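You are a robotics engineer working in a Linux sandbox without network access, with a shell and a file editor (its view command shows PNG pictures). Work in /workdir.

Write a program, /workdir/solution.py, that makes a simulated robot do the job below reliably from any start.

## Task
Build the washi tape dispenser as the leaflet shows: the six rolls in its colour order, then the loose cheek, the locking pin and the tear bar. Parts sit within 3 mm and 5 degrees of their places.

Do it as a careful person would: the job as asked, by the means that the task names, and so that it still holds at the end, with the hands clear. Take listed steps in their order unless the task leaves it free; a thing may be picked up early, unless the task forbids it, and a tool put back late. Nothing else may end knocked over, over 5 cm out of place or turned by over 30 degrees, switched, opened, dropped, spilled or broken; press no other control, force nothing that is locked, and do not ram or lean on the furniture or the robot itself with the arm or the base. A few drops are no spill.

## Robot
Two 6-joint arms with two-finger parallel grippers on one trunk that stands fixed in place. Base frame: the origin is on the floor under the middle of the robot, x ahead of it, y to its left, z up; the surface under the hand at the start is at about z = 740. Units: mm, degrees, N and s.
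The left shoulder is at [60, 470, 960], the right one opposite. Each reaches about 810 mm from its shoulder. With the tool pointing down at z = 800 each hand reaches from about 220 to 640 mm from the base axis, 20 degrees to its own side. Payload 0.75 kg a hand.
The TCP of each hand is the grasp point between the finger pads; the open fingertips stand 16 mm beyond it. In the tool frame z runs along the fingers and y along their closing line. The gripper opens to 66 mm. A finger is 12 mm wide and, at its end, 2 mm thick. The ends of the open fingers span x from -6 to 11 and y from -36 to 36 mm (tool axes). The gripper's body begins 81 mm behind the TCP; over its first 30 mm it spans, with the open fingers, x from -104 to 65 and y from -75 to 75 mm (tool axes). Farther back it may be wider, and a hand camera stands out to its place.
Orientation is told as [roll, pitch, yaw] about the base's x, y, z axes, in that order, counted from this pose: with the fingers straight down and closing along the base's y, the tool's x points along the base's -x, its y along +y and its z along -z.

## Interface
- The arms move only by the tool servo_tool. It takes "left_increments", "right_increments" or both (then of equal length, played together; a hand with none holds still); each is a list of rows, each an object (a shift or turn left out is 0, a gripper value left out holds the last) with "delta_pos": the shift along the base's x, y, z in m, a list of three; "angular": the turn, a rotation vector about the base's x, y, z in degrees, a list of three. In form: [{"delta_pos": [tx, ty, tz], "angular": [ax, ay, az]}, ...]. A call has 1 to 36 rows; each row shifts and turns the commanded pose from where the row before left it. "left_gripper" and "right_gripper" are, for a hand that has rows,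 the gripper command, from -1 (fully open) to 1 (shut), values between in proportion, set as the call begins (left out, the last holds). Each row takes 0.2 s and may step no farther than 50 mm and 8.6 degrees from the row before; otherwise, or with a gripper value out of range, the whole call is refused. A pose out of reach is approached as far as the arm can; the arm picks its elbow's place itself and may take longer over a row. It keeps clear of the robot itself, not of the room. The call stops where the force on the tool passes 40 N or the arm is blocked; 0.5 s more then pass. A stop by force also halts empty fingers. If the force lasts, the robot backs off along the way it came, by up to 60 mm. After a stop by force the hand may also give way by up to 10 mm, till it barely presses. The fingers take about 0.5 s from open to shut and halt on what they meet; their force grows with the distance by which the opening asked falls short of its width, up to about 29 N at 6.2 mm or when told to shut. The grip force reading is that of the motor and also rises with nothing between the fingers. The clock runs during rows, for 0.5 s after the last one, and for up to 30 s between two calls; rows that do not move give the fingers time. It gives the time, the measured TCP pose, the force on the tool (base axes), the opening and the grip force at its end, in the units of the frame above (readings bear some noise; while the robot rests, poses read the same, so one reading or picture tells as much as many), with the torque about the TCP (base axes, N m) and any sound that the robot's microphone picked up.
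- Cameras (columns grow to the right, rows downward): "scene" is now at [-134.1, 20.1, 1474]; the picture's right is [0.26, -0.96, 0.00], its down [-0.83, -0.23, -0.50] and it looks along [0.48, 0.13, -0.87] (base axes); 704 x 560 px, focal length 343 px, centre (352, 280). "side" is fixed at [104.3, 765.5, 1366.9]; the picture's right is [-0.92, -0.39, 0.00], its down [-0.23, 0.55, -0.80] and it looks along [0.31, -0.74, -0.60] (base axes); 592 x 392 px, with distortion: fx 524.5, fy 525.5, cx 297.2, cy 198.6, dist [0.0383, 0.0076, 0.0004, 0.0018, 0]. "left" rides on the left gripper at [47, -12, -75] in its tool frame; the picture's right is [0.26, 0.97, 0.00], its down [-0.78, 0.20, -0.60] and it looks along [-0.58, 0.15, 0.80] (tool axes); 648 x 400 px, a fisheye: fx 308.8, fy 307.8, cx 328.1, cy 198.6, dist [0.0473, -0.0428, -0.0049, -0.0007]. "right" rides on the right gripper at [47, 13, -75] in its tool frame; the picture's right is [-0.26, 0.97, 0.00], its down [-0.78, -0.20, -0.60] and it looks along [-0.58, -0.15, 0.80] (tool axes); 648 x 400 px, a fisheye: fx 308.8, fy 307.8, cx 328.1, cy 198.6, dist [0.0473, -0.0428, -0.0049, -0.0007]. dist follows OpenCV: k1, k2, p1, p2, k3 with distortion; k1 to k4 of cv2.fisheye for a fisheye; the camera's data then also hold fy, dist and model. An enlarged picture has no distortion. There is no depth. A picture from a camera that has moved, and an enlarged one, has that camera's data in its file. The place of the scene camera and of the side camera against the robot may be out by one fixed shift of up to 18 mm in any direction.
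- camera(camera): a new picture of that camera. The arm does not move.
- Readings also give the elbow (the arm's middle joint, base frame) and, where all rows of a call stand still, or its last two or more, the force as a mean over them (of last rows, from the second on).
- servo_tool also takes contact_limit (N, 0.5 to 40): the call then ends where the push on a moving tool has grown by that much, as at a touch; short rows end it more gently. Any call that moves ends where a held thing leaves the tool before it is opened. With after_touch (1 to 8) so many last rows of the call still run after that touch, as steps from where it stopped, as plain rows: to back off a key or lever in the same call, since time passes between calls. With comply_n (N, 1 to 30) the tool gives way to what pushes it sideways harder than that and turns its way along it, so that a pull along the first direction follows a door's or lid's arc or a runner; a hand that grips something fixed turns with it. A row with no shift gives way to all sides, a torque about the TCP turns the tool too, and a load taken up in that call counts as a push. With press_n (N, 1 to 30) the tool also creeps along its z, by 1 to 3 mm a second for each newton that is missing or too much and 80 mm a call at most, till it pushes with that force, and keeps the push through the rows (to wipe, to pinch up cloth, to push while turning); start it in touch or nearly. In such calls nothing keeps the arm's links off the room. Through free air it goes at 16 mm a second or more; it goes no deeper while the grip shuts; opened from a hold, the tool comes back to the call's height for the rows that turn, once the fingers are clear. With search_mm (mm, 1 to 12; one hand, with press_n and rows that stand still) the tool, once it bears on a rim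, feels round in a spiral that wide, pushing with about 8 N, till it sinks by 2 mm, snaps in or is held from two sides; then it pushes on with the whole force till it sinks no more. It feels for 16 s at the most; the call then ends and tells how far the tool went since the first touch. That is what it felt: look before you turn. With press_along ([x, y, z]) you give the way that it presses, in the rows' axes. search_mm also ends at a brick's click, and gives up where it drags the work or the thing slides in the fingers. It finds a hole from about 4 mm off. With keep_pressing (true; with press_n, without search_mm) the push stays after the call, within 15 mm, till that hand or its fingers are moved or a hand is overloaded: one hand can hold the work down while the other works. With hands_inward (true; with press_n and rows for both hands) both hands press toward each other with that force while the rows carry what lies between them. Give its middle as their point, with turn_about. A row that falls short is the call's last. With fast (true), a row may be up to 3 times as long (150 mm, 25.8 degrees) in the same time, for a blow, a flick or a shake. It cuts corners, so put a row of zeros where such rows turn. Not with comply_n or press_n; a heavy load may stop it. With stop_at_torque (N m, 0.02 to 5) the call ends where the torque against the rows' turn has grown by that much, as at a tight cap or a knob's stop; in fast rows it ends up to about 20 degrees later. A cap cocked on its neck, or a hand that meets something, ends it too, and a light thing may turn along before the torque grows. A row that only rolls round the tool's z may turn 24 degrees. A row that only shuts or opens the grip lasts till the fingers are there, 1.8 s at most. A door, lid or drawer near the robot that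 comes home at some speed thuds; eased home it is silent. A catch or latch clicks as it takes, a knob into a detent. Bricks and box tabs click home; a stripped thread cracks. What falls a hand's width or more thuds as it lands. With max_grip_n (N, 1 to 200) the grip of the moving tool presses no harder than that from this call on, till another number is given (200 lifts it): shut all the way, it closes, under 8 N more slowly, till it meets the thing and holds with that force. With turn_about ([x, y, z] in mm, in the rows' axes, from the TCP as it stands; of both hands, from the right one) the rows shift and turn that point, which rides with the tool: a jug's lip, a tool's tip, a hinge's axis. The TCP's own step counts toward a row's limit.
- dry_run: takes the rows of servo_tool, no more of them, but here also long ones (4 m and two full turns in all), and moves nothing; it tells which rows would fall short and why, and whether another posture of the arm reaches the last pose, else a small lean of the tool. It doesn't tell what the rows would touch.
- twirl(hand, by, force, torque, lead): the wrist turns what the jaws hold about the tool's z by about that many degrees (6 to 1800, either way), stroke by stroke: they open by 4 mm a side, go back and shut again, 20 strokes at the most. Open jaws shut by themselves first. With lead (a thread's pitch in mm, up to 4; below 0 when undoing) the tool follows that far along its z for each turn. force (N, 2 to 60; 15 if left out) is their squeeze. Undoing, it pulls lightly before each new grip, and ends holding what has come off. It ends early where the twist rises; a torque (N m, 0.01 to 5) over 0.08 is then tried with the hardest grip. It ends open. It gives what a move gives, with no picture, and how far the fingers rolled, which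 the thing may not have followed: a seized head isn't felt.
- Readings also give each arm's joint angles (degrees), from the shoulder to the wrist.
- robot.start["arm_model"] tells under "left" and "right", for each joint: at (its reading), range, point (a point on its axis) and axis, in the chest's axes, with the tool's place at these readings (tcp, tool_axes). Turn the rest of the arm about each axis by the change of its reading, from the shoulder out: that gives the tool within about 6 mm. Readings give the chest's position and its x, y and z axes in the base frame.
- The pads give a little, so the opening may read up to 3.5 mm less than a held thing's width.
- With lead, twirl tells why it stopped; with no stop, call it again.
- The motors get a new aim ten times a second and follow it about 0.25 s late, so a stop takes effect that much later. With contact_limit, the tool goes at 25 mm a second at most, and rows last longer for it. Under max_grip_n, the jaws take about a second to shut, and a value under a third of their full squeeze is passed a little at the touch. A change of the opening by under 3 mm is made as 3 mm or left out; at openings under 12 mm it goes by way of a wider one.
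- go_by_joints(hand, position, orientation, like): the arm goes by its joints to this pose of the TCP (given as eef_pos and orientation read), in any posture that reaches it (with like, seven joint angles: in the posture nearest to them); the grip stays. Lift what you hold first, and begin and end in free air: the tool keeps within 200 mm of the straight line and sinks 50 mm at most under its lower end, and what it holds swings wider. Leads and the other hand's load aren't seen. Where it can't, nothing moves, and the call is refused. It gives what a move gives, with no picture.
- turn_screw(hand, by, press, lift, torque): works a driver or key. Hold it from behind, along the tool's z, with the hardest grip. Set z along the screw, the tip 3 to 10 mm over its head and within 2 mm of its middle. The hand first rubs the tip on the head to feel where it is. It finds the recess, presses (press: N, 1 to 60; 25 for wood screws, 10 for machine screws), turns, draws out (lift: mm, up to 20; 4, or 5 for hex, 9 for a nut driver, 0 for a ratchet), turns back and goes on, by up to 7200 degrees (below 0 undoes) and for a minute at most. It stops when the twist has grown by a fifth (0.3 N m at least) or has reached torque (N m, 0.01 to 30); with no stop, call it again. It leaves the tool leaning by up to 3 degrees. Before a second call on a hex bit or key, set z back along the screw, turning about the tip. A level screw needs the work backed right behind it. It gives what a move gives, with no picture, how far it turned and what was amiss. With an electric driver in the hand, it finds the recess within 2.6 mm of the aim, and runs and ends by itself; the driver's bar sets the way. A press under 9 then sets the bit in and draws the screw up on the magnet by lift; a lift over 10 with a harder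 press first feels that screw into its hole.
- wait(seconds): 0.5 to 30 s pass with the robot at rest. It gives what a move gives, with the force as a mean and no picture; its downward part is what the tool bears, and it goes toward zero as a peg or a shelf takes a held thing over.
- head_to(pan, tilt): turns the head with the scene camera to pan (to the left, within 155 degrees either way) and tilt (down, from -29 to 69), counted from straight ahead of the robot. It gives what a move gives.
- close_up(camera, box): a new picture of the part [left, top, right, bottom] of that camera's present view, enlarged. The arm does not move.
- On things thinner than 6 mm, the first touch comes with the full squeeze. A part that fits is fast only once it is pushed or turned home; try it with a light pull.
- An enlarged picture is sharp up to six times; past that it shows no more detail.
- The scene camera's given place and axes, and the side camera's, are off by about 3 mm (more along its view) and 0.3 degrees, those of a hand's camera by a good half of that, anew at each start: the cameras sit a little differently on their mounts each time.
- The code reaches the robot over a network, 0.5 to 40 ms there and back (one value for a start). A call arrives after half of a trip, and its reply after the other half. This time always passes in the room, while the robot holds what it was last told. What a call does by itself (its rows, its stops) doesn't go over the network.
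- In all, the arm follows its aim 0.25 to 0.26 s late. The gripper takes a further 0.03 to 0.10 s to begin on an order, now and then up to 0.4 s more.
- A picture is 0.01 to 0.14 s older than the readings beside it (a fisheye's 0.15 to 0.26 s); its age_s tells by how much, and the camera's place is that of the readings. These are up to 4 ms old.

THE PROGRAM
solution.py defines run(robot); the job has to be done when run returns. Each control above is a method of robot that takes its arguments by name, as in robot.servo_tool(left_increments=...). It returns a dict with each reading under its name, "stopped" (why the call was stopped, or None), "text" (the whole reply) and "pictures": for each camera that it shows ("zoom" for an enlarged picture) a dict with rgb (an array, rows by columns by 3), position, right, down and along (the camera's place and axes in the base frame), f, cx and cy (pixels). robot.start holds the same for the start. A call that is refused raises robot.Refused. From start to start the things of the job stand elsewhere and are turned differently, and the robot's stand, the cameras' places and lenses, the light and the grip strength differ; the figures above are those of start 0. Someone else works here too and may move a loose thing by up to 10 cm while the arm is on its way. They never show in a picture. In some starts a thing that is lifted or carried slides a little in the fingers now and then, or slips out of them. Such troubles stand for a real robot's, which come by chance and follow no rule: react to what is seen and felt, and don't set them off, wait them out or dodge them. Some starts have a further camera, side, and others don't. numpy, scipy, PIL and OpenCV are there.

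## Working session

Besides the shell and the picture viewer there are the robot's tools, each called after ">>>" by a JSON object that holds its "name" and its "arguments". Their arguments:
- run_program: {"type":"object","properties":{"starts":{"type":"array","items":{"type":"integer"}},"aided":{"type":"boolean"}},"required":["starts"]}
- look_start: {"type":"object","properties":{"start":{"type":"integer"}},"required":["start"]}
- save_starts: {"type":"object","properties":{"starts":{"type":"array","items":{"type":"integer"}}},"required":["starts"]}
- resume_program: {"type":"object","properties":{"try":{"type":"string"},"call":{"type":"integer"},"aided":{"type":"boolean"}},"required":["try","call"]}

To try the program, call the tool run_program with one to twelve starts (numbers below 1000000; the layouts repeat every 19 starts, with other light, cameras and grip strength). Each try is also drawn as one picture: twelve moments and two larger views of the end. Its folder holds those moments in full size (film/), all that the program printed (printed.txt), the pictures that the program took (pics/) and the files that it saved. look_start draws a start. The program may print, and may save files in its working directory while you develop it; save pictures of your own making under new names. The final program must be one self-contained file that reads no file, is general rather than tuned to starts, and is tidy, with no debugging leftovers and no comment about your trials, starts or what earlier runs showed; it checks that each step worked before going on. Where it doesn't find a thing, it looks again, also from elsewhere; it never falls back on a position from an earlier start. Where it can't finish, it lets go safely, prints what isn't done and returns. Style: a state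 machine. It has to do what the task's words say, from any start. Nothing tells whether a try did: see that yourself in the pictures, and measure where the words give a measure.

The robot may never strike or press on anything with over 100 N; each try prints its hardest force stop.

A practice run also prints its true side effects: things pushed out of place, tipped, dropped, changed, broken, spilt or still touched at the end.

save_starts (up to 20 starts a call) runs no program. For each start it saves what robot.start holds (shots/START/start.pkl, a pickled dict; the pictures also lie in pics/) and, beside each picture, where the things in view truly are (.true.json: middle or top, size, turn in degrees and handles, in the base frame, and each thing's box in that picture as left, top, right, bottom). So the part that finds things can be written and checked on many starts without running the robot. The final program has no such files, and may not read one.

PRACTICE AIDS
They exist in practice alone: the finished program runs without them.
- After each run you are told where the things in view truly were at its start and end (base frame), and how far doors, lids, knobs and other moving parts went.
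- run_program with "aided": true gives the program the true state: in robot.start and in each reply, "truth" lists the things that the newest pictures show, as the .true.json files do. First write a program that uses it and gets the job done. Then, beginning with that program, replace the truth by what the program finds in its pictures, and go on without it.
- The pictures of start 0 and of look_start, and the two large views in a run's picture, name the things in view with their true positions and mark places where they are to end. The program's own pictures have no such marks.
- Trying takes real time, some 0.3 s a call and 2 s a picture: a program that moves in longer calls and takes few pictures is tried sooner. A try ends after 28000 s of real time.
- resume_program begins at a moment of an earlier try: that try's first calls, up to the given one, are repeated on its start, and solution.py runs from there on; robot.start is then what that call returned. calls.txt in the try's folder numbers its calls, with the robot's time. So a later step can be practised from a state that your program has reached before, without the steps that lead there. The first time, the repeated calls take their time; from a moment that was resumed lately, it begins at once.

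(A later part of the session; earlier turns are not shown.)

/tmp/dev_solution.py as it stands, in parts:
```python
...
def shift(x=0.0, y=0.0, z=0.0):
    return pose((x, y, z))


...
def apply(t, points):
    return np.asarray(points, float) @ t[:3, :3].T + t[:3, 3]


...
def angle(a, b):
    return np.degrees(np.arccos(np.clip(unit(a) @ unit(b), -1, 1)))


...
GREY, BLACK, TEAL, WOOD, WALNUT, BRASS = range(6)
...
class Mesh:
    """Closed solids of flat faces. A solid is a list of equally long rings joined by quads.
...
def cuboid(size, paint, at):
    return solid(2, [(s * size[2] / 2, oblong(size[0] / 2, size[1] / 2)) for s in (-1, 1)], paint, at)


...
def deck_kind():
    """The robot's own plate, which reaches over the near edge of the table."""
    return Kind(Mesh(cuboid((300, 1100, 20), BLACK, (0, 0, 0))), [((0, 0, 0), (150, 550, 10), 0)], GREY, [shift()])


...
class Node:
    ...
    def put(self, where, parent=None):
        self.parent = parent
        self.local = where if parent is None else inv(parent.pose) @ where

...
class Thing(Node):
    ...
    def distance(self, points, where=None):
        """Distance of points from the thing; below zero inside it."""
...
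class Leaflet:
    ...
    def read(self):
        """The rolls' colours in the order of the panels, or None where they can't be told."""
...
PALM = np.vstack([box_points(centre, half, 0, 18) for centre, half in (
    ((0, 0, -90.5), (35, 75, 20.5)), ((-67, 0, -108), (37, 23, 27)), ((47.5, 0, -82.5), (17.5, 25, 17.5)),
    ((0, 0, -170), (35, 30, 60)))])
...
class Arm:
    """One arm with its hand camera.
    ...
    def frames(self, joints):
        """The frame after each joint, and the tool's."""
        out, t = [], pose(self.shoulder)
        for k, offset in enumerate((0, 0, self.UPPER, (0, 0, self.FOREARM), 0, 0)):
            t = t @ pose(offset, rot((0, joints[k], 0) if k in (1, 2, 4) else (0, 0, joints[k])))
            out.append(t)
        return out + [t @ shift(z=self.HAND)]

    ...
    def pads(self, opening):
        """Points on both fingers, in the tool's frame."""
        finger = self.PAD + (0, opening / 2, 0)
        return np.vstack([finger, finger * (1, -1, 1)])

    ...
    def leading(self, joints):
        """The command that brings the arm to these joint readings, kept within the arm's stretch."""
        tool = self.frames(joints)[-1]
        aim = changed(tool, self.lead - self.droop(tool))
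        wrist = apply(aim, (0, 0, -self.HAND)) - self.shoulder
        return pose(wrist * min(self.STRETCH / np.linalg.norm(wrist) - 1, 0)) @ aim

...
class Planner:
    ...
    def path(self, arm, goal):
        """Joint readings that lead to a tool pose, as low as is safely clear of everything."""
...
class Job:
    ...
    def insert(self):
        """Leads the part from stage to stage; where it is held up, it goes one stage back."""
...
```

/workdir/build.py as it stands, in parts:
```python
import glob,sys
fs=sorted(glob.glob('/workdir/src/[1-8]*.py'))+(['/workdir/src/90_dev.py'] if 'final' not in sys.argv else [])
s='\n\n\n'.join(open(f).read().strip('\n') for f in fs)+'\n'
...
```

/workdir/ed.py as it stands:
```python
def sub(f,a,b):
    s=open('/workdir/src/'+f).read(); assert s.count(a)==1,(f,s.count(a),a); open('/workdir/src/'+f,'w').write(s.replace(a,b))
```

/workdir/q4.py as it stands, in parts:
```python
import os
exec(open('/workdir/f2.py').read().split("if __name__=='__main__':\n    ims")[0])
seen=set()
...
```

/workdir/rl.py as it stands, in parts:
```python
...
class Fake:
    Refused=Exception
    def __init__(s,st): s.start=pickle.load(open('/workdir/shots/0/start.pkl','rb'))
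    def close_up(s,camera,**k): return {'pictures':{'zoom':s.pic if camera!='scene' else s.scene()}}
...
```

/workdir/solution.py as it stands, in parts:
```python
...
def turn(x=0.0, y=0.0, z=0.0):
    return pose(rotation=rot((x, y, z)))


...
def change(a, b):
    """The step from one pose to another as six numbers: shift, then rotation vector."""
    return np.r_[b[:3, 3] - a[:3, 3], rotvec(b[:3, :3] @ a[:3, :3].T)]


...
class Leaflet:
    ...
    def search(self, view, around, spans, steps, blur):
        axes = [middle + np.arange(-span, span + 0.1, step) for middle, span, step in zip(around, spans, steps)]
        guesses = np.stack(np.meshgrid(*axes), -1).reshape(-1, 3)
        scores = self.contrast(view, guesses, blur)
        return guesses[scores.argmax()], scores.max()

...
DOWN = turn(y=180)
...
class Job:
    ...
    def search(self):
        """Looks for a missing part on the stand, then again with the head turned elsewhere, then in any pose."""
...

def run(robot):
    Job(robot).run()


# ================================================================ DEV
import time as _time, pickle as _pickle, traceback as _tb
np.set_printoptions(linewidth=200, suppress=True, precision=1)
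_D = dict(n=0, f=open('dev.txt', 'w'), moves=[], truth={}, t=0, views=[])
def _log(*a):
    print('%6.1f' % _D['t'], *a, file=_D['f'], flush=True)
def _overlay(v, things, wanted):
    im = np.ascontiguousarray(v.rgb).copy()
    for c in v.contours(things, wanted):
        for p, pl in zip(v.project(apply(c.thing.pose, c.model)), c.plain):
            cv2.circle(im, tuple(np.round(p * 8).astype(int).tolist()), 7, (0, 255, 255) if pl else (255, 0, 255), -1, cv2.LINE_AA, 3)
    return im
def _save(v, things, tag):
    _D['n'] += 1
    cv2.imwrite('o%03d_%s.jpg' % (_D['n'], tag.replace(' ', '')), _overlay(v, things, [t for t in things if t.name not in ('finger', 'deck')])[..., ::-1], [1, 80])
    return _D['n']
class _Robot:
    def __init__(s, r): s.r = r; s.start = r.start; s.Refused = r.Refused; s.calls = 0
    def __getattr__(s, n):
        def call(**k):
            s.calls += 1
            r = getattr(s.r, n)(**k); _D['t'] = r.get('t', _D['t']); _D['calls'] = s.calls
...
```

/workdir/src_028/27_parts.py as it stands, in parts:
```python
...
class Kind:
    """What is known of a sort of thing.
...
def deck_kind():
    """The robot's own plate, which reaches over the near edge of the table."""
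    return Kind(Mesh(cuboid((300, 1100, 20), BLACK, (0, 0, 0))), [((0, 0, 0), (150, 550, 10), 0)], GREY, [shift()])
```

```bash
cd /workdir && cat p1.py; cat > /tmp/dk.py <<'EOF'
import sys,glob,pickle,numpy as np
sys.path.insert(0,'/workdir')
src='\n\n'.join(open(f).read() for f in sorted(glob.glob('/workdir/src/[1-8]*.py')))
exec(src)
class R: pass
r=R(); r.start=pickle.load(open('/workdir/shots/0/start.pkl','rb'))
arms={n:Arm(r,n) for n in('left','right')}
deck=Thing('deck',deck_kind()); deck.put(shift(30,0,820))
out=[]
for f in sorted(glob.glob('/workdir/runs/0[23]*/moves.pkl')):
    try: M=pickle.load(open(f,'rb'))
    except Exception: continue
    best=(99,)
    for m in M:
        a=arms[m[0]]; a.lead=m[5]; t=a.frames(m[3])[-1]
        if t[0,3]>330 or t[2,3]>900: continue
        aim=a.leading(m[3])
        d=deck.distance(apply(aim,PALM)).min(); e=deck.distance(apply(aim,a.pads(62))).min()
        if min(d,e)<best[0]: best=(min(d,e),d,e,m[0],m[1],aim[:3,3].round(),round(angle(aim[:3,2],(0,0,-1))))
    if best[0]<40: out.append((best,f.split('/')[3]))
for b,f in sorted(out,key=lambda x:x[0][0])[:20]: print(f,np.round(b[:3],1),*b[3:])
EOF
python3 /tmp/dk.py
```

```text
from world import *
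ims=[]
for st in (map(int,sys.argv[1:]) if sys.argv[1:] else range(19)):
    T=world(st);r=FR(st);arms=[Arm(r,'left'),Arm(r,'right')];P=Planner(arms,lambda:list(T.values()),lambda p:p[...,0]>250);S=T['stand'];t0=time.time()
    if st in(5,9): T['leaflet'].put(shift(640,0,740)@turn(z=-90))
    w=P.handy_spot(S) if os.environ.get('DRAW') else None;d=[round(np.linalg.norm(apply(S.pose,p)[:2]-a.shoulder[:2])) for a in arms for p in((88,7,0),(30,-32,0))]
    im=np.full((450,400,3),255,np.uint8)
    def draw(t,c):
        for p in apply(t.pose,t.cloud): cv2.circle(im,(int(225-p[1]/2.2),int(450-p[0]/2.2)),1,c,-1)
    for t in T.values(): draw(t,(0,0,0))
    if w is not None:
        pl=P.transfer(S,S.pose,[Stage(S.pose),Stage(w)],P.table);d=(gap(S.pose,w)[0].round(),pl.hold and pl.hold.arm.name,round(pl.cost,1));S.put(w);draw(S,(0,0,255))
    out=f'{st:2d} {S.local[0,3]:4.0f} {S.local[1,3]:4.0f} {yaw_of(S.pose):5.0f} |'
    for n in ORDER+['cheek','pin','bar']:
        p=T[n];out+=' '
        for leg in range(3):
            pl=P.plan(p,S)
            if not pl.hold: out+='INF';break
            out+=pl.hold.arm.name[0]+('T' if pl.anchor is P.table else '')+'%.1f'%pl.cost
            e=pl.anchor.pose@pl.route[-1].where
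            if gap(e,S.pose@p.place)[0]<2.5: break
            if pl.anchor is S: p.put(S.pose@AXLE@shift(pl.route[-1].where[0,3],0,-1.7),S)
            else: p.put(shift(z=1)@e);draw(p,(255,0,0))
        p.put(S.pose@p.place,S)
    print(out,*d,'%.0fs'%(time.time()-t0),flush=True);ims.append(im)
montage([cv2.copyMakeBorder(i[:400],0,0,0,0,0) for i in ims],'pics/a.png',5,330)
022_start55 [-3.8 23.7 -3.8] left 645.0 [230. -77. 787.] 13
033_start144 [-3.1 18.7 -3.1] right 371.2 [ 236. -142.  775.] 10
023_start68 [ 0.  17.3  0. ] right 416.5 [ 238. -152.  773.] 10
033_start150 [ 0.1 16.1  0.1] left 650.1 [235. -81. 778.] 13
028_start131 [ 0.6 23.3  0.6] left 378.3 [237. 398. 781.] 10
023_start60 [ 1.  23.4  1. ] right 613.5 [ 230. -267.  770.] 15
027_start121 [ 2.5  2.5 30.9] left 379.8 [289. 154. 771.] 42
028_start136 [ 3.7 18.1  3.7] right 604.0 [ 236. -271.  773.] 13
033_start147 [ 5.6 24.1  5.6] right 313.0 [235. 101. 782.] 13
026_start117 [ 7.2 22.3  7.2] right 154.4 [ 245. -317.  781.] 12
028_start128 [ 7.2 25.8  7.2] right 305.9 [241.  95. 784.] 14
026_start114 [ 7.3  7.3 21.2] left 734.0 [259.  18. 762.] 38
027_start117 [ 7.4 20.1  7.4] right 152.0 [ 245. -314.  780.] 14
022_start52 [ 7.8 28.5  7.8] right 330.8 [239. 100. 787.] 13
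020_start0 [ 7.8 25.5  7.8] right 995.5 [257.  33. 809.] 25
023_start63 [ 9.2 24.   9.2] right 567.1 [ 242. -212.  778.] 14
022_start41 [ 9.4 25.4  9.4] right 717.6 [ 235. -266.  772.] 19
020_start1 [ 9.7  9.7 19.6] right 416.5 [ 264. -186.  769.] 12
026_start112 [ 9.7  9.7 25.9] left 209.9 [272. -55. 781.] 17
027_start119 [ 9.9  9.9 55.4] right 770.8 [ 311. -111.  819.] 52
```

```bash
cd /workdir && grep -n deck world.py; python3 - <<'EOF'
from ed import sub
sub('27_parts.py', '''    """The robot's own plate, which reaches over the near edge of the table."""
    return Kind(Mesh(cuboid((300, 1100, 20), BLACK, (0, 0, 0))), [((0, 0, 0), (150, 550, 10), 0)], GREY, [shift()])''', '''    """The robot's own plate, which reaches over the near edge of the table. The arms keep a berth from it."""
    return Kind(Mesh(cuboid((300, 1100, 20), BLACK, (0, 0, 0))), [((0, 0, 0), (157, 550, 12), 0)], GREY, [shift()])''')
EOF
python3 build.py; (DRAW=1 timeout 550 python3 p1.py > p1_new.txt; diff <(sed 's/ [0-9]*s$//' p1_new.txt) <(sed 's/ [0-9]*s$//' p1_now.txt))
```

```text
22:    k=Thing('deck',deck_kind());k.put(shift(30,0,820));T['deck']=k
2138 lines
4c4
<  3  387  -21   -48 | r1.8 r1.3 lT8.1r0.7 r0.9 r5.1 r2.2 r1.5 r6.6 l0.2 676 625 551 518
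---
>  3  387  -21   -48 | r1.3 r1.3 lT8.1r0.7 r0.9 r4.3 r1.3 r1.5 r6.6 l0.2 676 625 551 518
7c7
<  6  396   57   -44 | r1.8 l4.3l1.0 l4.3l1.0 r1.3 l4.3 r1.8 r1.7 l1.4 l0.0 619 567 620 588
---
>  6  396   57   -44 | r1.8 l4.3l1.0 l4.3l1.0 r1.3 l4.3 r1.2 r1.7 l1.4 l0.0 619 567 620 588
12c12
< 11  405   75   -76 | r3.0 l2.4 l2.4 r3.0 l2.4 r1.1 r0.4 l0.8 l0.0 94.0 left 0.8
---
> 11  405   75   -76 | r3.0 l2.4 l2.4 r2.2 l2.4 r1.1 r0.4 l0.8 l0.0 94.0 left 0.8
15c15
< 14  465   15   -19 | r4.0 r2.9 r10.7r2.3 r3.3 r3.1 r3.0 r8.2 l8.1 l1.0 55.0 left 0.9
---
> 14  465   15   -19 | r4.0 r2.9 r4.6 r3.3 r3.0 r3.0 r8.2 l8.1 l1.0 55.0 left 0.9
18c18
< 17  345  -45    82 | rT10.5l1.2 l0.9 l2.3 rT10.0l0.7 l0.7 lT9.7l0.6 rT10.1l0.2 l0.4 l1.5 104.0 left 0.2
---
> 17  345  -45    82 | rT12.9r3.4 l0.9 l1.7 r2.4 l0.7 l2.7 rT10.1l0.2 l0.4 l1.5 104.0 left 0.2
```

```bash
cd /workdir && cp src_028/27_parts.py src/27_parts.py && python3 build.py final && cat fin.py | head -30; ls runs/033_start154 | grep -v "^o[0-9]"; for r in runs/033*; do grep inspect $r/dev.txt | tail -1 | sed -E 's/ +/ /g; s/ roll//g; s/\[ /[/g' | cut -c16-220; done
```

```text
1997 lines
import sys,re,glob
for d in sorted(glob.glob(f'/workdir/runs/{sys.argv[1]}_*')):
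    L=open(d+'/dev.txt').read().split('\n');l=[x for x in L if ' inspect ' in x and '==' not in x][-1]
    v=re.findall(r'(\w+)(?: roll| bar)? \[ *(-?[\d.]+) +(-?[\d.]+) +(-?[\d.]+)',l)
    print(d.split('start')[1],' '.join('%.1f'%float(x[1]) for x in v),'| false',sum('feel False' in x for x in L),'picks',sum('== pick' in x for x in L),'low',[x.split()[2] for x in L if ' look ' in x and any(float(s)<0.6 for s in re.findall(r' (\d\.\d\d)/',x)[:1])])
calls.txt
dev.txt
end.pkl
film
film.png
looks.pkl
moves.pkl
pics
printed.txt
solution.py
81 blue [0.7 -0. 0. ] yellow [0.1 0. -0. ] red [-0.5 0. -0. ] green [-0.9 0. -0. ] purple [0.2 0. -0. ] orange [-0.3 0. -0. ] cheek [-0.8 0. -0. ] pin [-0.6 -0.3 -0. ] tear bar [-0.6 0.1 -0. ]
80 blue [0.3 -0. -0. ] yellow [-0.3 -0. -0. ] red [0. -0. -0.] green [-0.6 -0. -0. ] purple [-0.2 -0. -0. ] orange [0.2 -0. -0. ] cheek [-0.4 -0. -0. ] pin [-0.5 -0.1 -0. ] tear bar [-0.7 0.3 0. ]
77 blue [-0.5 0. -0. ] yellow [-0.2 -0. 0. ] red [-0.9 0. -0. ] green [-0.3 0. -0. ] purple [0.4 0. -0. ] orange [-0.2 0. -0. ] cheek [-0.2 0. -0. ] pin [-0.6 -0.2 0. ] tear bar [1.6 -0. 0. ]
89 blue [-0.4 -0. -0. ] yellow [-0.9 -0. -0. ] red [0.2 0. 0. ] green [-0.4 -0. -0. ] purple [-0.3 -0. -0. ] orange [0.2 -0. -0. ] cheek [0.2 -0. 0. ] pin [0.9 0.3 0. ] tear bar [0.2 0.6 0.1]
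79 blue [0.1 0. -0. ] yellow [-0.6 0. -0. ] red [-1.5 -0. 0. ] green [-0. -0. 0.] purple [0.2 0. -0. ] orange [-0.2 0. -0. ] cheek [-0.2 0. -0. ] pin [-0.1 -0.2 0. ] tear bar [-1.3 0. 0. ]
88 blue [-0.3 -0. 0. ] yellow [0.2 0. -0. ] red [-0.4 0. -0. ] green [0.6 0. -0. ] purple [0.1 0. -0. ] orange [-0. 0. -0.] cheek [-0.1 0. -0. ] pin [-0.1 -0.1 0. ] tear bar [-0. -0.1 0. ]
81 blue [0.3 0. 0. ] yellow [-0.3 0. 0. ] red [0.2 0. 0. ] green [-0.4 0. 0. ] purple [0.9 -0. 0. ] orange [0.2 -0. -0. ] cheek [0.3 -0. 0. ] pin [-0.2 0.3 -0. ] tear bar [1.7 -0.4 -0. ]
83 blue [-0. 0. 0.] yellow [0.2 -0. -0. ] red [0.7 0. 0. ] green [0.1 0. 0. ] purple [1. -0. -0.] orange [0.3 -0. -0. ] cheek [-0. -0. -0.] pin [0.5 0.2 -0. ] tear bar [-0.3 -0.3 -0. ]
91 blue [-0.2 0. -0. ] yellow [-0.9 0. -0. ] red [-1.6 0. -0. ] green [0.1 -0. 0. ] purple [0.8 0. -0. ] orange [0. 0. -0.] cheek [-0.4 0. -0. ] pin [0.1 0.1 -0. ] tear bar [0.4 -0. 0. ]
91 blue [0.4 0. -0. ] yellow [-0.3 0. -0. ] red [-0.7 0. -0. ] green [-1.1 0. -0. ] purple [0.1 -0. -0. ] orange [-0.6 0. -0. ] cheek [-0.4 0. -0. ] pin [0.3 -0.1 0. ] tear bar [-0.1 0. 0. ]
79 blue [-0.5 -0. -0. ] yellow [-1.1 -0. -0. ] red [-1.8 -0. -0. ] green [0.5 -0. -0. ] purple [0.6 -0. -0. ] orange [0. -0. -0.] cheek [-0.4 -0. -0. ] pin [0.3 0.2 0. ] tear bar [-0.2 -0.1 0. ]
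89 blue [-0.1 0. -0. ] yellow [-0.8 0. -0. ] red [-0.9 0. -0. ] green [-0.1 0. -0. ] purple [-0.8 -0. 0. ] orange [-0.2 0. -0. ] cheek [-0. 0. -0.] pin [-0.6 -0.2 0. ] tear bar [0.5 -0.1 0. ]
```

```bash
cd /workdir && python3 - <<'EOF'
import ast,re,collections
s=open('solution.py').read(); t=ast.parse(s)
words=collections.Counter(re.findall(r'[A-Za-z_]\w*',s))
for n in ast.walk(t):
    if isinstance(n,(ast.FunctionDef,ast.ClassDef)) and words[n.name]<2: print('unused',n.name)
    if isinstance(n,ast.Name) and isinstance(n.ctx,ast.Store) and words[n.id]<2: print('unused name',n.id,n.lineno)
    if isinstance(n,ast.Attribute) and isinstance(n.ctx,ast.Store) and words[n.attr]<2: print('unused attr',n.attr,n.lineno)
print([i+1 for i,l in enumerate(s.split('\n')) if len(l)>120])
print([l for l in s.split('\n') if re.search(r'open\(|pickle|truth|DEV|trial|start \d',l)])
EOF
grep -n "#" solution.py | grep -v "# -----" | cut -c1-170; cp solution.py solution_035.py
```

```text
unused swing
unused __lt__
[]
[]
174:# Tones of each material, counted from the table's: mean, spread and the three correlations.
203:# The stand's x runs along the axle from the fixed cheek to the tenon; the slots lie toward -y.
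516:        for material in (BRASS, WALNUT):  # where they shine, they have the tone of wood
711:        if BRASS in materials:  # from afar, thin brass blurs into yellow
869:# Sections of a finger in tool axes: z, x from and to, y from and to (counted from the pad).
926:    # kinematics
994:    # what the readings and the camera tell
1038:    # moving
1231:# Holds in which the hand's camera doesn't see the pin's tip or an end of the bar cost more.
1256:# Rolls that follow push the earlier ones inward rather than outward, so the last ones are set a little short.
1687:    # states
1848:    # steps that the states share
```

>>> {"name": "run_program", "arguments": {"starts": [151,152,153,155,156,157,158,163,166,168,169,173]}}

```text
start 151: the program ran to its end; ended at 901 s after 636 calls; force stops 0; side effects: none; picture: runs/035_start151/film.png
truly, at the start (base frame, mm): dispenser stand middle [410.0, -4.0, 782.0], turned 109.0 degrees; washi roll middle [284.0, -279.0, 767.0], turned -108.0 degrees; washi roll middle [406.0, 275.0, 767.0], turned -81.0 degrees; washi roll middle [389.0, 384.0, 767.0], turned -81.0 degrees; washi roll middle [267.0, -332.0, 767.0], turned -108.0 degrees; washi roll middle [398.0, 330.0, 767.0], turned -81.0 degrees; washi roll middle [301.0, -227.0, 767.0], turned -108.0 degrees; loose cheek middle [505.0, -224.0, 776.0], turned -85.0 degrees; locking pin middle [529.0, 186.0, 790.0], turned -72.0 degrees; tear bar middle [499.0, 279.0, 776.0], turned -72.0 degrees; roll rest middle [284.0, -279.0, 745.0], turned -108.0 degrees; roll rest middle [398.0, 330.0, 745.0], turned -81.0 degrees; parts block middle [506.0, 258.0, 753.0], turned -72.0 degrees; leaflet middle [706.0, -7.0, 873.0], turned -100.0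 degrees
truly, at the end (base frame, mm): dispenser stand middle [320.0, -41.0, 782.0], turned 109.0 degrees; washi roll middle [331.0, -92.0, 794.0], turned 20.0 degrees; washi roll middle [326.0, -77.0, 794.0], turned 18.0 degrees; washi roll middle [321.0, -62.0, 794.0], turned -160.0 degrees; washi roll middle [315.0, -47.0, 794.0], turned 19.0 degrees; washi roll middle [310.0, -33.0, 794.0], turned 19.0 degrees; washi roll middle [305.0, -18.0, 794.0], turned 19.0 degrees; loose cheek middle [309.0, 1.0, 788.0], turned 109.0 degrees; locking pin middle [296.0, 9.0, 798.0], turned -138.0 degrees; tear bar middle [355.0, -42.0, 800.0], turned -70.0 degrees; roll rest middle [288.0, -281.0, 745.0], turned -108.0 degrees; roll rest middle [396.0, 329.0, 745.0], turned -80.0 degrees; parts block middle [507.0, 259.0, 753.0], turned -72.0 degrees
The dispenser is built.

start 152: the program ran to its end; ended at 808 s after 552 calls; force stops 0; side effects: none; picture: runs/035_start152/film.png
truly, at the start (base frame, mm): dispenser stand middle [383.0, -12.0, 782.0], turned 162.0 degrees; washi roll middle [288.0, -195.0, 767.0], turned -67.0 degrees; washi roll middle [380.0, 260.0, 767.0], turned -74.0 degrees; washi roll middle [350.0, 366.0, 767.0], turned -74.0 degrees; washi roll middle [309.0, -246.0, 767.0], turned -67.0 degrees; washi roll middle [365.0, 313.0, 767.0], turned -74.0 degrees; washi roll middle [267.0, -144.0, 767.0], turned -67.0 degrees; loose cheek middle [549.0, -203.0, 776.0], turned -105.0 degrees; locking pin middle [532.0, 168.0, 790.0], turned -76.0 degrees; tear bar middle [507.0, 263.0, 776.0], turned -76.0 degrees; roll rest middle [365.0, 313.0, 745.0], turned -74.0 degrees; parts block middle [513.0, 241.0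, 753.0], turned -76.0 degrees; roll rest middle [288.0, -195.0, 745.0], turned -67.0 degrees; leaflet middle [729.0, 47.0, 873.0], turned -83.0 degrees
truly, at the end (base frame, mm): dispenser stand middle [383.0, -12.0, 782.0], turned 162.0 degrees; washi roll middle [431.0, -34.0, 794.0], turned -108.0 degrees; washi roll middle [415.0, -30.0, 794.0], turned -108.0 degrees; washi roll middle [400.0, -25.0, 794.0], turned -108.0 degrees; washi roll middle [385.0, -20.0, 794.0], turned -107.0 degrees; washi roll middle [371.0, -16.0, 794.0], turned -108.0 degrees; washi roll middle [356.0, -11.0, 794.0], turned 73.0 degrees; loose cheek middle [344.0, 3.0, 788.0], turned 162.0 degrees; locking pin middle [328.0, -2.0, 798.0], turned -114.0 degrees; tear bar middle [405.0, 15.0, 800.0], turned -17.0 degrees; roll rest middle [370.0, 315.0, 745.0], turned -74.0 degrees; roll rest middle [284.0, -197.0, 745.0], turned -67.0 degrees; parts block middle [512.0, 241.0, 753.0], turned -75.0 degrees
The dispenser is built.

start 153: the program ran to its end; ended at 798 s after 542 calls; force stops 0; side effects: none; picture: runs/035_start153/film.png
truly, at the start (base frame, mm): dispenser stand middle [354.0, 107.0, 782.0], turned -93.0 degrees; washi roll middle [290.0, -133.0, 767.0], turned -116.0 degrees; washi roll middle [301.0, 322.0, 767.0], turned -62.0 degrees; washi roll middle [249.0, 419.0, 767.0], turned -62.0 degrees; washi roll middle [266.0, -183.0, 767.0], turned -116.0 degrees; washi roll middle [275.0, 370.0, 767.0], turned -62.0 degrees; washi roll middle [314.0, -84.0, 767.0], turned -116.0 degrees; loose cheek middle [472.0, -116.0, 776.0], turned -80.0 degrees; locking pin middle [384.0, 258.0, 790.0], turned -117.0 degrees; tear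 bar middle [428.0, 345.0, 776.0], turned -117.0 degrees; roll rest middle [290.0, -133.0, 745.0], turned -116.0 degrees; parts block middle [418.0, 325.0, 753.0], turned -117.0 degrees; roll rest middle [275.0, 370.0, 745.0], turned -62.0 degrees; leaflet middle [659.0, 94.0, 873.0], turned -89.0 degrees
truly, at the end (base frame, mm): dispenser stand middle [354.0, 107.0, 782.0], turned -93.0 degrees; washi roll middle [364.0, 157.0, 794.0], turned -3.0 degrees; washi roll middle [363.0, 142.0, 794.0], turned 177.0 degrees; washi roll middle [362.0, 127.0, 794.0], turned -3.0 degrees; washi roll middle [361.0, 110.0, 794.0], turned -3.0 degrees; washi roll middle [360.0, 94.0, 794.0], turned -3.0 degrees; washi roll middle [359.0, 79.0, 794.0], turned -3.0 degrees; loose cheek middle [348.0, 64.0, 788.0], turned -93.0 degrees; locking pin middle [358.0, 51.0, 798.0], turned -96.0 degrees; tear bar middle [322.0, 121.0, 800.0], turned -93.0 degrees; roll rest middle [276.0, 370.0, 745.0], turned -62.0 degrees; parts block middle [418.0, 326.0, 753.0], turned -117.0 degrees; roll rest middle [292.0, -135.0, 745.0], turned -116.0 degrees
The dispenser is built.

start 155: the program ran to its end; ended at 954 s after 675 calls; force stops 0; side effects: none; picture: runs/035_start155/film.png
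truly, at the start (base frame, mm): dispenser stand middle [387.0, -21.0, 782.0], turned -48.0 degrees; washi roll middle [243.0, -319.0, 767.0], turned -79.0 degrees; washi roll middle [266.0, 126.0, 767.0], turned -82.0 degrees; washi roll middle [251.0, 235.0, 767.0], turned -82.0 degrees; washi roll middle [254.0, -373.0, 767.0], turned -79.0 degrees; washi roll middle [258.0, 180.0, 767.0], turned -82.0 degrees; washi roll middle [233.0, -265.0, 767.0], turned -79.0 degrees; loose cheek middle [435.0, -264.0, 776.0], turned -101.0 degrees; locking pin middle [388.0, 171.0, 790.0], turned -90.0 degrees; tear bar middle [389.0, 269.0, 776.0], turned -90.0 degrees; roll rest middle [258.0, 180.0, 745.0], turned -82.0 degrees; roll rest middle [243.0, -319.0, 745.0], turned -79.0 degrees; parts block middle [389.0, 246.0, 753.0], turned -90.0 degrees; leaflet middle [673.0, -35.0, 873.0], turned -83.0 degrees
truly, at the end (base frame, mm): dispenser stand middle [371.0, 16.0, 782.0], turned -47.0 degrees; washi roll middle [341.0, 58.0, 794.0], turned -137.0 degrees; washi roll middle [351.0, 47.0, 794.0], turned 43.0 degrees; washi roll middle [362.0, 36.0, 794.0], turned -137.0 degrees; washi roll middle [373.0, 23.0, 794.0], turned 43.0 degrees; washi roll middle [384.0, 12.0, 794.0], turned 43.0 degrees; washi roll middle [395.0, 1.0, 794.0], turned 43.0 degrees; loose cheek middle [398.0, -19.0, 788.0], turned -47.0 degrees; locking pin middle [414.0, -20.0, 798.0], turned 8.0 degrees; tear bar middle [339.0, 2.0, 800.0], turned -47.0 degrees; roll rest middle [242.0, -320.0, 745.0], turned -80.0 degrees; parts block middle [387.0, 246.0, 753.0], turned -90.0 degrees; roll rest middle [257.0, 181.0, 745.0], turned -83.0 degrees
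The dispenser is built.

start 156: the program ran to its end; ended at 1086 s after 754 calls; force stops 0; side effects: none; picture: runs/035_start156/film.png
truly, at the start (base frame, mm): dispenser stand middle [393.0, 107.0, 782.0], turned 69.0 degrees; washi roll middle [379.0, -223.0, 767.0], turned -71.0 degrees; washi roll middle [439.0, 326.0, 767.0], turned -109.0 degrees; washi roll middle [476.0, 430.0, 767.0], turned -109.0 degrees; washi roll middle [397.0, -275.0, 767.0], turned -71.0 degrees; washi roll middle [458.0, 378.0, 767.0], turned -109.0 degrees; washi roll middle [361.0, -171.0, 767.0], turned -71.0 degrees; loose cheek middle [530.0, -145.0, 776.0], turned -111.0 degrees; locking pin middle [582.0, 164.0, 790.0], turned -82.0 degrees; tear bar middle [568.0, 261.0, 776.0], turned -82.0 degrees; roll rest middle [458.0, 378.0, 745.0], turned -109.0 degrees; roll rest middle [379.0, -223.0, 745.0], turned -71.0 degrees; parts block middle [571.0, 239.0, 753.0], turned -82.0 degrees
truly, at the end (base frame, mm): dispenser stand middle [372.0, -13.0, 782.0], turned 68.0 degrees; washi roll middle [346.0, -59.0, 794.0], turned -22.0 degrees; washi roll middle [352.0, -44.0, 794.0], turned -22.0 degrees; washi roll middle [358.0, -29.0, 794.0], turned -22.0 degrees; washi roll middle [364.0, -15.0, 794.0], turned -22.0 degrees; washi roll middle [370.0, -1.0, 794.0], turned 158.0 degrees; washi roll middle [375.0, 14.0, 794.0], turned -23.0 degrees; loose cheek middle [390.0, 26.0, 788.0], turned 68.0 degrees; locking pin middle [386.0, 40.0, 798.0], turned 174.0 degrees; tear bar middle [397.0, -36.0, 800.0], turned -112.0 degrees; roll rest middle [456.0, 378.0, 745.0], turned -108.0 degrees; roll rest middle [376.0, -224.0, 745.0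], turned -70.0 degrees; parts block middle [574.0, 241.0, 753.0], turned -82.0 degrees
The dispenser is built.

start 157: the program ran to its end; ended at 1109 s after 734 calls; force stops 0; side effects: none; picture: runs/035_start157/film.png
truly, at the start (base frame, mm): dispenser stand middle [469.0, 38.0, 782.0], turned -15.0 degrees; washi roll middle [387.0, -257.0, 767.0], turned -93.0 degrees; washi roll middle [416.0, 270.0, 767.0], turned -54.0 degrees; washi roll middle [351.0, 359.0, 767.0], turned -54.0 degrees; washi roll middle [384.0, -312.0, 767.0], turned -93.0 degrees; washi roll middle [384.0, 314.0, 767.0], turned -54.0 degrees; washi roll middle [390.0, -202.0, 767.0], turned -93.0 degrees; loose cheek middle [578.0, -92.0, 776.0], turned -97.0 degrees; locking pin middle [631.0, 275.0, 790.0], turned -90.0 degrees; tear bar middle [630.0, 373.0, 776.0], turned -90.0 degrees; roll rest middle [387.0, -257.0, 745.0], turned -93.0 degrees; roll rest middle [384.0, 314.0, 745.0], turned -54.0 degrees
truly, at the end (base frame, mm): dispenser stand middle [385.0, 14.0, 782.0], turned -15.0 degrees; washi roll middle [337.0, 34.0, 794.0], turned 75.0 degrees; washi roll middle [351.0, 31.0, 794.0], turned -105.0 degrees; washi roll middle [367.0, 26.0, 794.0], turned -105.0 degrees; washi roll middle [382.0, 22.0, 794.0], turned -105.0 degrees; washi roll middle [397.0, 18.0, 794.0], turned -105.0 degrees; washi roll middle [412.0, 14.0, 794.0], turned 75.0 degrees; loose cheek middle [426.0, 0.0, 788.0], turned -14.0 degrees; locking pin middle [441.0, 7.0, 798.0], turned -94.0 degrees; tear bar middle [365.0, -14.0, 800.0], turned -15.0 degrees; roll rest middle [383.0, 314.0, 745.0], turned -54.0 degrees; roll rest middle [389.0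, -257.0, 745.0], turned -94.0 degrees; parts block middle [630.0, 351.0, 753.0], turned -90.0 degrees
insert: the right arm stopped: stopped in row 3 (right hand): the held thing left the tool; the commanded pose is now the measured one
pick: the green roll is not where it was
The dispenser is built.

start 158: the program ran to its end; ended at 828 s after 574 calls; force stops 0; side effects: none; picture: runs/035_start158/film.png
truly, at the start (base frame, mm): dispenser stand middle [396.0, 57.0, 782.0], turned -44.0 degrees; washi roll middle [250.0, -263.0, 767.0], turned -79.0 degrees; washi roll middle [297.0, 246.0, 767.0], turned -109.0 degrees; washi roll middle [333.0, 350.0, 767.0], turned -109.0 degrees; washi roll middle [260.0, -317.0, 767.0], turned -79.0 degrees; washi roll middle [315.0, 298.0, 767.0], turned -109.0 degrees; washi roll middle [240.0, -209.0, 767.0], turned -79.0 degrees; loose cheek middle [495.0, -201.0, 776.0], turned -51.0 degrees; locking pin middle [430.0, 250.0, 790.0], turned -98.0 degrees; tear bar middle [443.0, 348.0, 776.0], turned -98.0 degrees; roll rest middle [315.0, 298.0, 745.0], turned -109.0 degrees; parts block middle [440.0, 325.0, 753.0], turned -98.0 degrees; roll rest middle [250.0, -263.0, 745.0], turned -79.0 degrees; leaflet middle [682.0, -40.0, 873.0], turned -90.0 degrees
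truly, at the end (base frame, mm): dispenser stand middle [396.0, 57.0, 782.0], turned -44.0 degrees; washi roll middle [363.0, 98.0, 794.0], turned 46.0 degrees; washi roll middle [374.0, 88.0, 794.0], turned -134.0 degrees; washi roll middle [386.0, 77.0, 794.0], turned -134.0 degrees; washi roll middle [398.0, 66.0, 794.0], turned 46.0 degrees; washi roll middle [409.0, 55.0, 794.0], turned -134.0 degrees; washi roll middle [420.0, 44.0, 794.0], turned 46.0 degrees; loose cheek middle [424.0, 25.0, 788.0], turned -44.0 degrees; locking pin middle [441.0, 24.0, 798.0], turned 52.0 degrees; tear bar middle [364.0, 43.0, 800.0], turned 136.0 degrees; roll rest middle [315.0, 298.0, 745.0], turned -110.0 degrees; parts block middle [439.0, 326.0, 753.0], turned -98.0 degrees; roll rest middle [248.0, -263.0, 745.0], turned -80.0 degrees
The dispenser is built.

start 163: the program ran to its end; ended at 1012 s after 699 calls; force stops 0; side effects: none; picture: runs/035_start163/film.png
truly, at the start (base frame, mm): dispenser stand middle [498.0, 59.0, 782.0], turned -76.0 degrees; washi roll middle [256.0, -111.0, 767.0], turned -114.0 degrees; washi roll middle [285.0, 160.0, 767.0], turned -124.0 degrees; washi roll middle [347.0, 251.0, 767.0], turned -124.0 degrees; washi roll middle [233.0, -161.0, 767.0], turned -115.0 degrees; washi roll middle [316.0, 205.0, 767.0], turned -124.0 degrees; washi roll middle [279.0, -61.0, 767.0], turned -114.0 degrees; loose cheek middle [372.0, -202.0, 776.0], turned -124.0 degrees; locking pin middle [517.0, 291.0, 790.0], turned -76.0 degrees; tear bar middle [493.0, 386.0, 776.0], turned -76.0 degrees; roll rest middle [316.0, 205.0, 745.0], turned -124.0 degrees; roll rest middle [256.0, -111.0, 745.0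], turned -114.0 degrees; parts block middle [498.0, 364.0, 753.0], turned -76.0 degrees; leaflet middle [723.0, 104.0, 873.0], turned -92.0 degrees
truly, at the end (base frame, mm): dispenser stand middle [411.0, 75.0, 782.0], turned -76.0 degrees; washi roll middle [405.0, 127.0, 794.0], turned 14.0 degrees; washi roll middle [409.0, 113.0, 794.0], turned 14.0 degrees; washi roll middle [413.0, 98.0, 794.0], turned 13.0 degrees; washi roll middle [417.0, 82.0, 794.0], turned 14.0 degrees; washi roll middle [420.0, 67.0, 794.0], turned 14.0 degrees; washi roll middle [424.0, 53.0, 794.0], turned 14.0 degrees; loose cheek middle [419.0, 33.0, 788.0], turned -76.0 degrees; locking pin middle [431.0, 24.0, 798.0], turned 26.0 degrees; tear bar middle [377.0, 80.0, 800.0], turned 105.0 degrees; parts block middle [497.0, 364.0, 753.0], turned -76.0 degrees; roll rest middle [313.0, 208.0, 745.0], turned -125.0 degrees; roll rest middle [252.0, -109.0, 745.0], turned -115.0 degrees
pick: the right arm stopped: out of reach
recover: the right arm stopped: out of reach
pick: the right arm stopped: out of reach
recover: the right arm stopped: out of reach
The dispenser is built.

start 166: the program ran to its end; ended at 1230 s after 836 calls; force stops 0; side effects: none; picture: runs/035_start166/film.png
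truly, at the start (base frame, mm): dispenser stand middle [513.0, 42.0, 782.0], turned -19.0 degrees; washi roll middle [609.0, -238.0, 767.0], turned -58.0 degrees; washi roll middle [312.0, 19.0, 767.0], turned -43.0 degrees; washi roll middle [232.0, 95.0, 767.0], turned -43.0 degrees; washi roll middle [638.0, -285.0, 767.0], turned -58.0 degrees; washi roll middle [272.0, 57.0, 767.0], turned -43.0 degrees; washi roll middle [579.0, -192.0, 767.0], turned -58.0 degrees; loose cheek middle [688.0, -113.0, 776.0], turned -28.0 degrees; locking pin middle [457.0, 298.0, 790.0], turned -22.0 degrees; tear bar middle [366.0, 335.0, 776.0], turned -22.0 degrees; roll rest middle [272.0, 57.0, 745.0], turned -43.0 degrees; roll rest middle [609.0, -238.0, 745.0], turned -58.0 degrees; parts block middle [387.0, 327.0, 753.0], turned -22.0 degrees
truly, at the end (base frame, mm): dispenser stand middle [467.0, 18.0, 782.0], turned -20.0 degrees; washi roll middle [421.0, 42.0, 794.0], turned 70.0 degrees; washi roll middle [435.0, 38.0, 794.0], turned 70.0 degrees; washi roll middle [451.0, 32.0, 794.0], turned 70.0 degrees; washi roll middle [466.0, 26.0, 794.0], turned 70.0 degrees; washi roll middle [481.0, 21.0, 794.0], turned 70.0 degrees; washi roll middle [495.0, 16.0, 794.0], turned 70.0 degrees; loose cheek middle [507.0, 2.0, 788.0], turned -19.0 degrees; locking pin middle [522.0, 6.0, 798.0], turned 72.0 degrees; tear bar middle [445.0, -7.0, 800.0], turned -19.0 degrees; parts block middle [386.0, 328.0, 753.0], turned -22.0 degrees
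insert: the stand is not where it was
insert: the stand is not where it was
The dispenser is built.

start 168: the program ran to its end; ended at 1135 s after 813 calls; force stops 0; side effects: none; picture: runs/035_start168/film.png
truly, at the start (base frame, mm): dispenser stand middle [528.0, -29.0, 782.0], turned 63.0 degrees; washi roll middle [411.0, -292.0, 767.0], turned -94.0 degrees; washi roll middle [337.0, 183.0, 767.0], turned -91.0 degrees; washi roll middle [340.0, 293.0, 767.0], turned -91.0 degrees; washi roll middle [407.0, -347.0, 767.0], turned -94.0 degrees; washi roll middle [339.0, 238.0, 767.0], turned -91.0 degrees; washi roll middle [414.0, -237.0, 767.0], turned -94.0 degrees; loose cheek middle [535.0, -258.0, 776.0], turned -82.0 degrees; locking pin middle [476.0, 238.0, 790.0], turned -77.0 degrees; tear bar middle [455.0, 334.0, 776.0], turned -77.0 degrees; roll rest middle [339.0, 238.0, 745.0], turned -91.0 degrees; parts block middle [460.0, 312.0, 753.0], turned -77.0 degrees; roll rest middle [411.0, -292.0, 745.0], turned -94.0 degrees; leaflet middle [751.0, 40.0, 873.0], turned -93.0 degrees
truly, at the end (base frame, mm): dispenser stand middle [356.0, -44.0, 782.0], turned 54.0 degrees; washi roll middle [321.0, -83.0, 794.0], turned 144.0 degrees; washi roll middle [329.0, -70.0, 794.0], turned -36.0 degrees; washi roll middle [339.0, -57.0, 794.0], turned -36.0 degrees; washi roll middle [348.0, -44.0, 794.0], turned -37.0 degrees; washi roll middle [357.0, -32.0, 794.0], turned -37.0 degrees; washi roll middle [366.0, -19.0, 794.0], turned 144.0 degrees; loose cheek middle [384.0, -10.0, 788.0], turned 55.0 degrees; locking pin middle [383.0, 5.0, 798.0], turned -18.0 degrees; tear bar middle [375.0, -71.0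, 800.0], turned -125.0 degrees; roll rest middle [408.0, -292.0, 745.0], turned -95.0 degrees; parts block middle [464.0, 314.0, 753.0], turned -77.0 degrees; roll rest middle [343.0, 238.0, 745.0], turned -92.0 degrees
draw_near: the stand is not where it was
prepare: no arm can take the tear bar
prepare: no arm can take the tear bar
The dispenser is built.

start 169: the program ran to its end; ended at 1071 s after 717 calls; force stops 0; side effects: none; picture: runs/035_start169/film.png
truly, at the start (base frame, mm): dispenser stand middle [378.0, 53.0, 782.0], turned 82.0 degrees; washi roll middle [232.0, -125.0, 767.0], turned -92.0 degrees; washi roll middle [271.0, 302.0, 767.0], turned -69.0 degrees; washi roll middle [232.0, 405.0, 767.0], turned -69.0 degrees; washi roll middle [230.0, -180.0, 767.0], turned -92.0 degrees; washi roll middle [252.0, 353.0, 767.0], turned -69.0 degrees; washi roll middle [233.0, -70.0, 767.0], turned -92.0 degrees; loose cheek middle [512.0, -142.0, 776.0], turned -64.0 degrees; locking pin middle [452.0, 333.0, 790.0], turned -91.0 degrees; tear bar middle [453.0, 431.0, 776.0], turned -91.0 degrees; parts block middle [453.0, 409.0, 753.0], turned -91.0 degrees; leaflet middle [652.0, 166.0, 873.0], turned -94.0 degrees; roll rest middle [232.0, -125.0, 745.0], turned -92.0 degrees; roll rest middle [252.0, 353.0, 745.0], turned -69.0 degrees
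truly, at the end (base frame, mm): dispenser stand middle [340.0, -42.0, 782.0], turned 82.0 degrees; washi roll middle [327.0, -92.0, 794.0], turned -7.0 degrees; washi roll middle [329.0, -77.0, 794.0], turned 173.0 degrees; washi roll middle [331.0, -61.0, 794.0], turned 172.0 degrees; washi roll middle [333.0, -45.0, 794.0], turned -8.0 degrees; washi roll middle [335.0, -30.0, 794.0], turned 172.0 degrees; washi roll middle [337.0, -14.0, 794.0], turned -8.0 degrees; loose cheek middle [349.0, 0.0, 788.0], turned 82.0 degrees; locking pin middle [341.0, 14.0, 798.0], turned -84.0 degrees; tear bar middle [371.0, -58.0, 800.0], turned -97.0 degrees; roll rest middle [248.0, 353.0, 745.0], turned -71.0 degrees; parts block middle [452.0, 409.0, 753.0], turned -91.0 degrees; roll rest middle [228.0, -125.0, 745.0], turned -91.0 degrees
pick: the left arm stopped: out of reach
recover: the left arm stopped: out of reach
The dispenser is built.

start 173: the program ran to its end; ended at 911 s after 624 calls; force stops 0; side effects: none; picture: runs/035_start173/film.png
truly, at the start (base frame, mm): dispenser stand middle [497.0, 44.0, 782.0], turned -81.0 degrees; washi roll middle [556.0, -206.0, 767.0], turned -75.0 degrees; washi roll middle [347.0, 129.0, 767.0], turned -14.0 degrees; washi roll middle [240.0, 155.0, 767.0], turned -14.0 degrees; washi roll middle [570.0, -259.0, 767.0], turned -75.0 degrees; washi roll middle [293.0, 142.0, 767.0], turned -14.0 degrees; washi roll middle [541.0, -153.0, 767.0], turned -75.0 degrees; loose cheek middle [647.0, -92.0, 776.0], turned -49.0 degrees; locking pin middle [448.0, 203.0, 790.0], turned -42.0 degrees; tear bar middle [375.0, 268.0, 776.0], turned -42.0 degrees; roll rest middle [293.0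, 142.0, 745.0], turned -14.0 degrees; parts block middle [392.0, 253.0, 753.0], turned -42.0 degrees; leaflet middle [603.0, 331.0, 873.0], turned -31.0 degrees
truly, at the end (base frame, mm): dispenser stand middle [453.0, 61.0, 782.0], turned -81.0 degrees; washi roll middle [451.0, 113.0, 794.0], turned 9.0 degrees; washi roll middle [454.0, 98.0, 794.0], turned 9.0 degrees; washi roll middle [456.0, 81.0, 794.0], turned 9.0 degrees; washi roll middle [459.0, 66.0, 794.0], turned 9.0 degrees; washi roll middle [461.0, 51.0, 794.0], turned 9.0 degrees; washi roll middle [464.0, 36.0, 794.0], turned 9.0 degrees; loose cheek middle [456.0, 18.0, 788.0], turned -82.0 degrees; locking pin middle [467.0, 8.0, 798.0], turned 76.0 degrees; tear bar middle [419.0, 67.0, 800.0], turned -81.0 degrees; parts block middle [392.0, 253.0, 753.0], turned -42.0 degrees; leaflet middle [603.0, 331.0, 873.0], turned -31.0 degrees; roll rest middle [293.0, 143.0, 745.0], turned -14.0 degrees
insert: the left arm cannot reach on with the purple roll
The dispenser is built.
```

```bash
cd /workdir && python3 - <<'EOF'
s=open('solution_035.py').read()
s+='''

def run(robot):
    import re
    deck=Thing('deck',deck_kind()); deck.put(shift(30,0,820))
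    arm=Arm(robot,'right'); arm.lead=np.zeros(6)
    first=True
    for opening in (62,50):
        arm.aim=arm.aim
        robot.servo_tool(right_increments=[{}]*5,right_gripper=1-opening/33)
        for y,z,yaw,lean in ((-146,778,67,0),(-146,778,90,0),(-146,778,90,12),(-146,778,90,-12),(-146,790,90,0),(-146,778,-90,0),(-146,778,0,0),(-146,778,0,25),(-146,778,45,0),(-300,778,90,0),(60,778,90,0),(-146,778,90,30),(-146,778,90,-30)):
            R=turn(y=lean)@turn(z=yaw)@DOWN
            x0=330 if abs(lean)>20 or yaw==0 else 290
            poses=[shift(x0,y,900)@R,shift(x0,y,z)@R]+[shift(x0-3.5*k,y,z)@R for k in range(1,35)]
            rows=[];at=arm.aim
            for p in poses:
                d=change(at,p); rows.append({'delta_pos':(d[:3]/1000).tolist(),'angular':d[3:].tolist()}); at=p
            t=robot.dry_run(right_increments=rows)['text']
            if first: print(t[:700]); first=False
            m=re.search(r'row (\\d+): ([^;)]*)',t)
            if m:
                p=poses[int(m.group(1))-1]
                print(opening,y,z,yaw,lean,'row',m.group(1),m.group(2)[-22:],'x',p[0,3],'finger %.1f palm %.1f'%(deck.distance(apply(p,arm.pads(opening))).min(),deck.distance(apply(p,PALM)).min()))
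            else: print(opening,y,z,yaw,lean,'none',t[:80])
'''
open('solution.py','w').write(s)
EOF
```

```text
(no output)
```

>>> {"name": "run_program", "arguments": {"starts": [0]}}

```text
start 0: the program ran to its end; ended at 4 s after 28 calls; force stops 0; side effects: none; picture: runs/036_start0/film.png
truly, at the start (base frame, mm): dispenser stand middle [383.0, -12.0, 782.0], turned 162.0 degrees; washi roll middle [288.0, -195.0, 767.0], turned -67.0 degrees; washi roll middle [380.0, 260.0, 767.0], turned -74.0 degrees; washi roll middle [350.0, 366.0, 767.0], turned -74.0 degrees; washi roll middle [309.0, -246.0, 767.0], turned -67.0 degrees; washi roll middle [365.0, 313.0, 767.0], turned -74.0 degrees; washi roll middle [267.0, -144.0, 767.0], turned -67.0 degrees; loose cheek middle [549.0, -203.0, 776.0], turned -105.0 degrees; locking pin middle [532.0, 168.0, 790.0], turned -76.0 degrees; tear bar middle [507.0, 263.0, 776.0], turned -76.0 degrees; roll rest middle [288.0, -195.0, 745.0], turned -67.0 degrees; roll rest middle [365.0, 313.0, 745.0], turned -74.0 degrees; parts block middle [513.0, 241.0, 753.0], turned -76.0 degrees; leaflet middle [729.0, 47.0, 873.0], turned -83.0 degrees
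truly, at the end (base frame, mm): dispenser stand middle [383.0, -12.0, 782.0], turned 162.0 degrees; washi roll middle [288.0, -195.0, 767.0], turned -67.0 degrees; washi roll middle [380.0, 260.0, 767.0], turned -74.0 degrees; washi roll middle [350.0, 366.0, 767.0], turned -74.0 degrees; washi roll middle [309.0, -246.0, 767.0], turned -67.0 degrees; washi roll middle [365.0, 313.0, 767.0], turned -74.0 degrees; washi roll middle [267.0, -144.0, 767.0], turned -67.0 degrees; loose cheek middle [549.0, -203.0, 776.0], turned -105.0 degrees; locking pin middle [532.0, 168.0, 790.0], turned -76.0 degrees; tear bar middle [507.0, 263.0, 776.0], turned -76.0 degrees; roll rest middle [288.0, -195.0, 745.0], turned -67.0 degrees; roll rest middle [365.0, 313.0, 745.0], turned -74.0 degrees; parts block middle [513.0, 241.0, 753.0], turned -76.0 degrees; leaflet middle [729.0, 47.0, 873.0], turned -83.0 degrees
right hand would fall short: row 17, 18, 19, 20, 21, 22, 23, 24, 25, 26, 27, 28, 29, 30, 31, 32, 33, 34, 35, 36 (row 17: the arm would meet the robot's body; short by 3.0 mm and 0.0 degrees; no clear posture reaches the last pose from here)
62 -146 778 67 0 row 17  meet the robot's body x 237.5 finger -7.4 palm 15.9
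62 -146 778 90 0 row 19  meet the robot's body x 230.5 finger -8.0 palm 18.0
62 -146 778 90 12 row 22  meet the robot's body x 220.0 finger -4.2 palm 28.6
62 -146 778 90 -12 row 16  meet the robot's body x 241.0 finger -8.1 palm 0.9
62 -146 790 90 0 row 20  meet the robot's body x 227.0 finger -5.1 palm 30.0
62 -146 778 -90 0 row 19  meet the robot's body x 230.5 finger -8.0 palm 18.0
62 -146 778 0 0 none every row is in reach
62 -146 778 0 25 none every row is in reach
62 -146 778 45 0 row 18  meet the robot's body x 234.0 finger -6.8 palm 13.0
62 -300 778 90 0 row 19  meet the robot's body x 230.5 finger -8.0 palm 18.0
62 60 778 90 0 row 19  meet the robot's body x 230.5 finger -8.0 palm 18.0
62 -146 778 90 30 row 36  meet the robot's body x 211.0 finger -1.1 palm 40.8
62 -146 778 90 -30 row 14  meet the robot's body x 288.0 finger 21.9 palm -5.2
50 -146 778 67 0 row 19  meet the robot's body x 230.5 finger -8.0 palm 13.2
50 -146 778 90 0 row 21  meet the robot's body x 223.5 finger -8.0 palm 18.0
50 -146 778 90 12 row 24  meet the robot's body x 213.0 finger -5.3 palm 26.0
50 -146 778 90 -12 row 18  meet the robot's body x 234.0 finger -9.2 palm 0.9
50 -146 790 90 0 row 21  meet the robot's body x 223.5 finger -2.6 palm 30.0
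50 -146 778 -90 0 row 21  meet the robot's body x 223.5 finger -8.0 palm 18.0
50 -146 778 0 0 none every row is in reach
50 -146 778 0 25 none every row is in reach
50 -146 778 45 0 row 20  meet the robot's body x 227.0 finger -8.0 palm 13.0
50 -300 778 90 0 row 21  meet the robot's body x 223.5 finger -8.0 palm 18.0
50 60 778 90 0 row 21  meet the robot's body x 223.5 finger -8.0 palm 18.0
50 -146 778 90 30 none every row is in reach
50 -146 778 90 -30 row 14  meet the robot's body x 288.0 finger 27.1 palm -5.2
```

```bash
cd /workdir && cp solution_035.py solution.py
```

```text
(no output)
```

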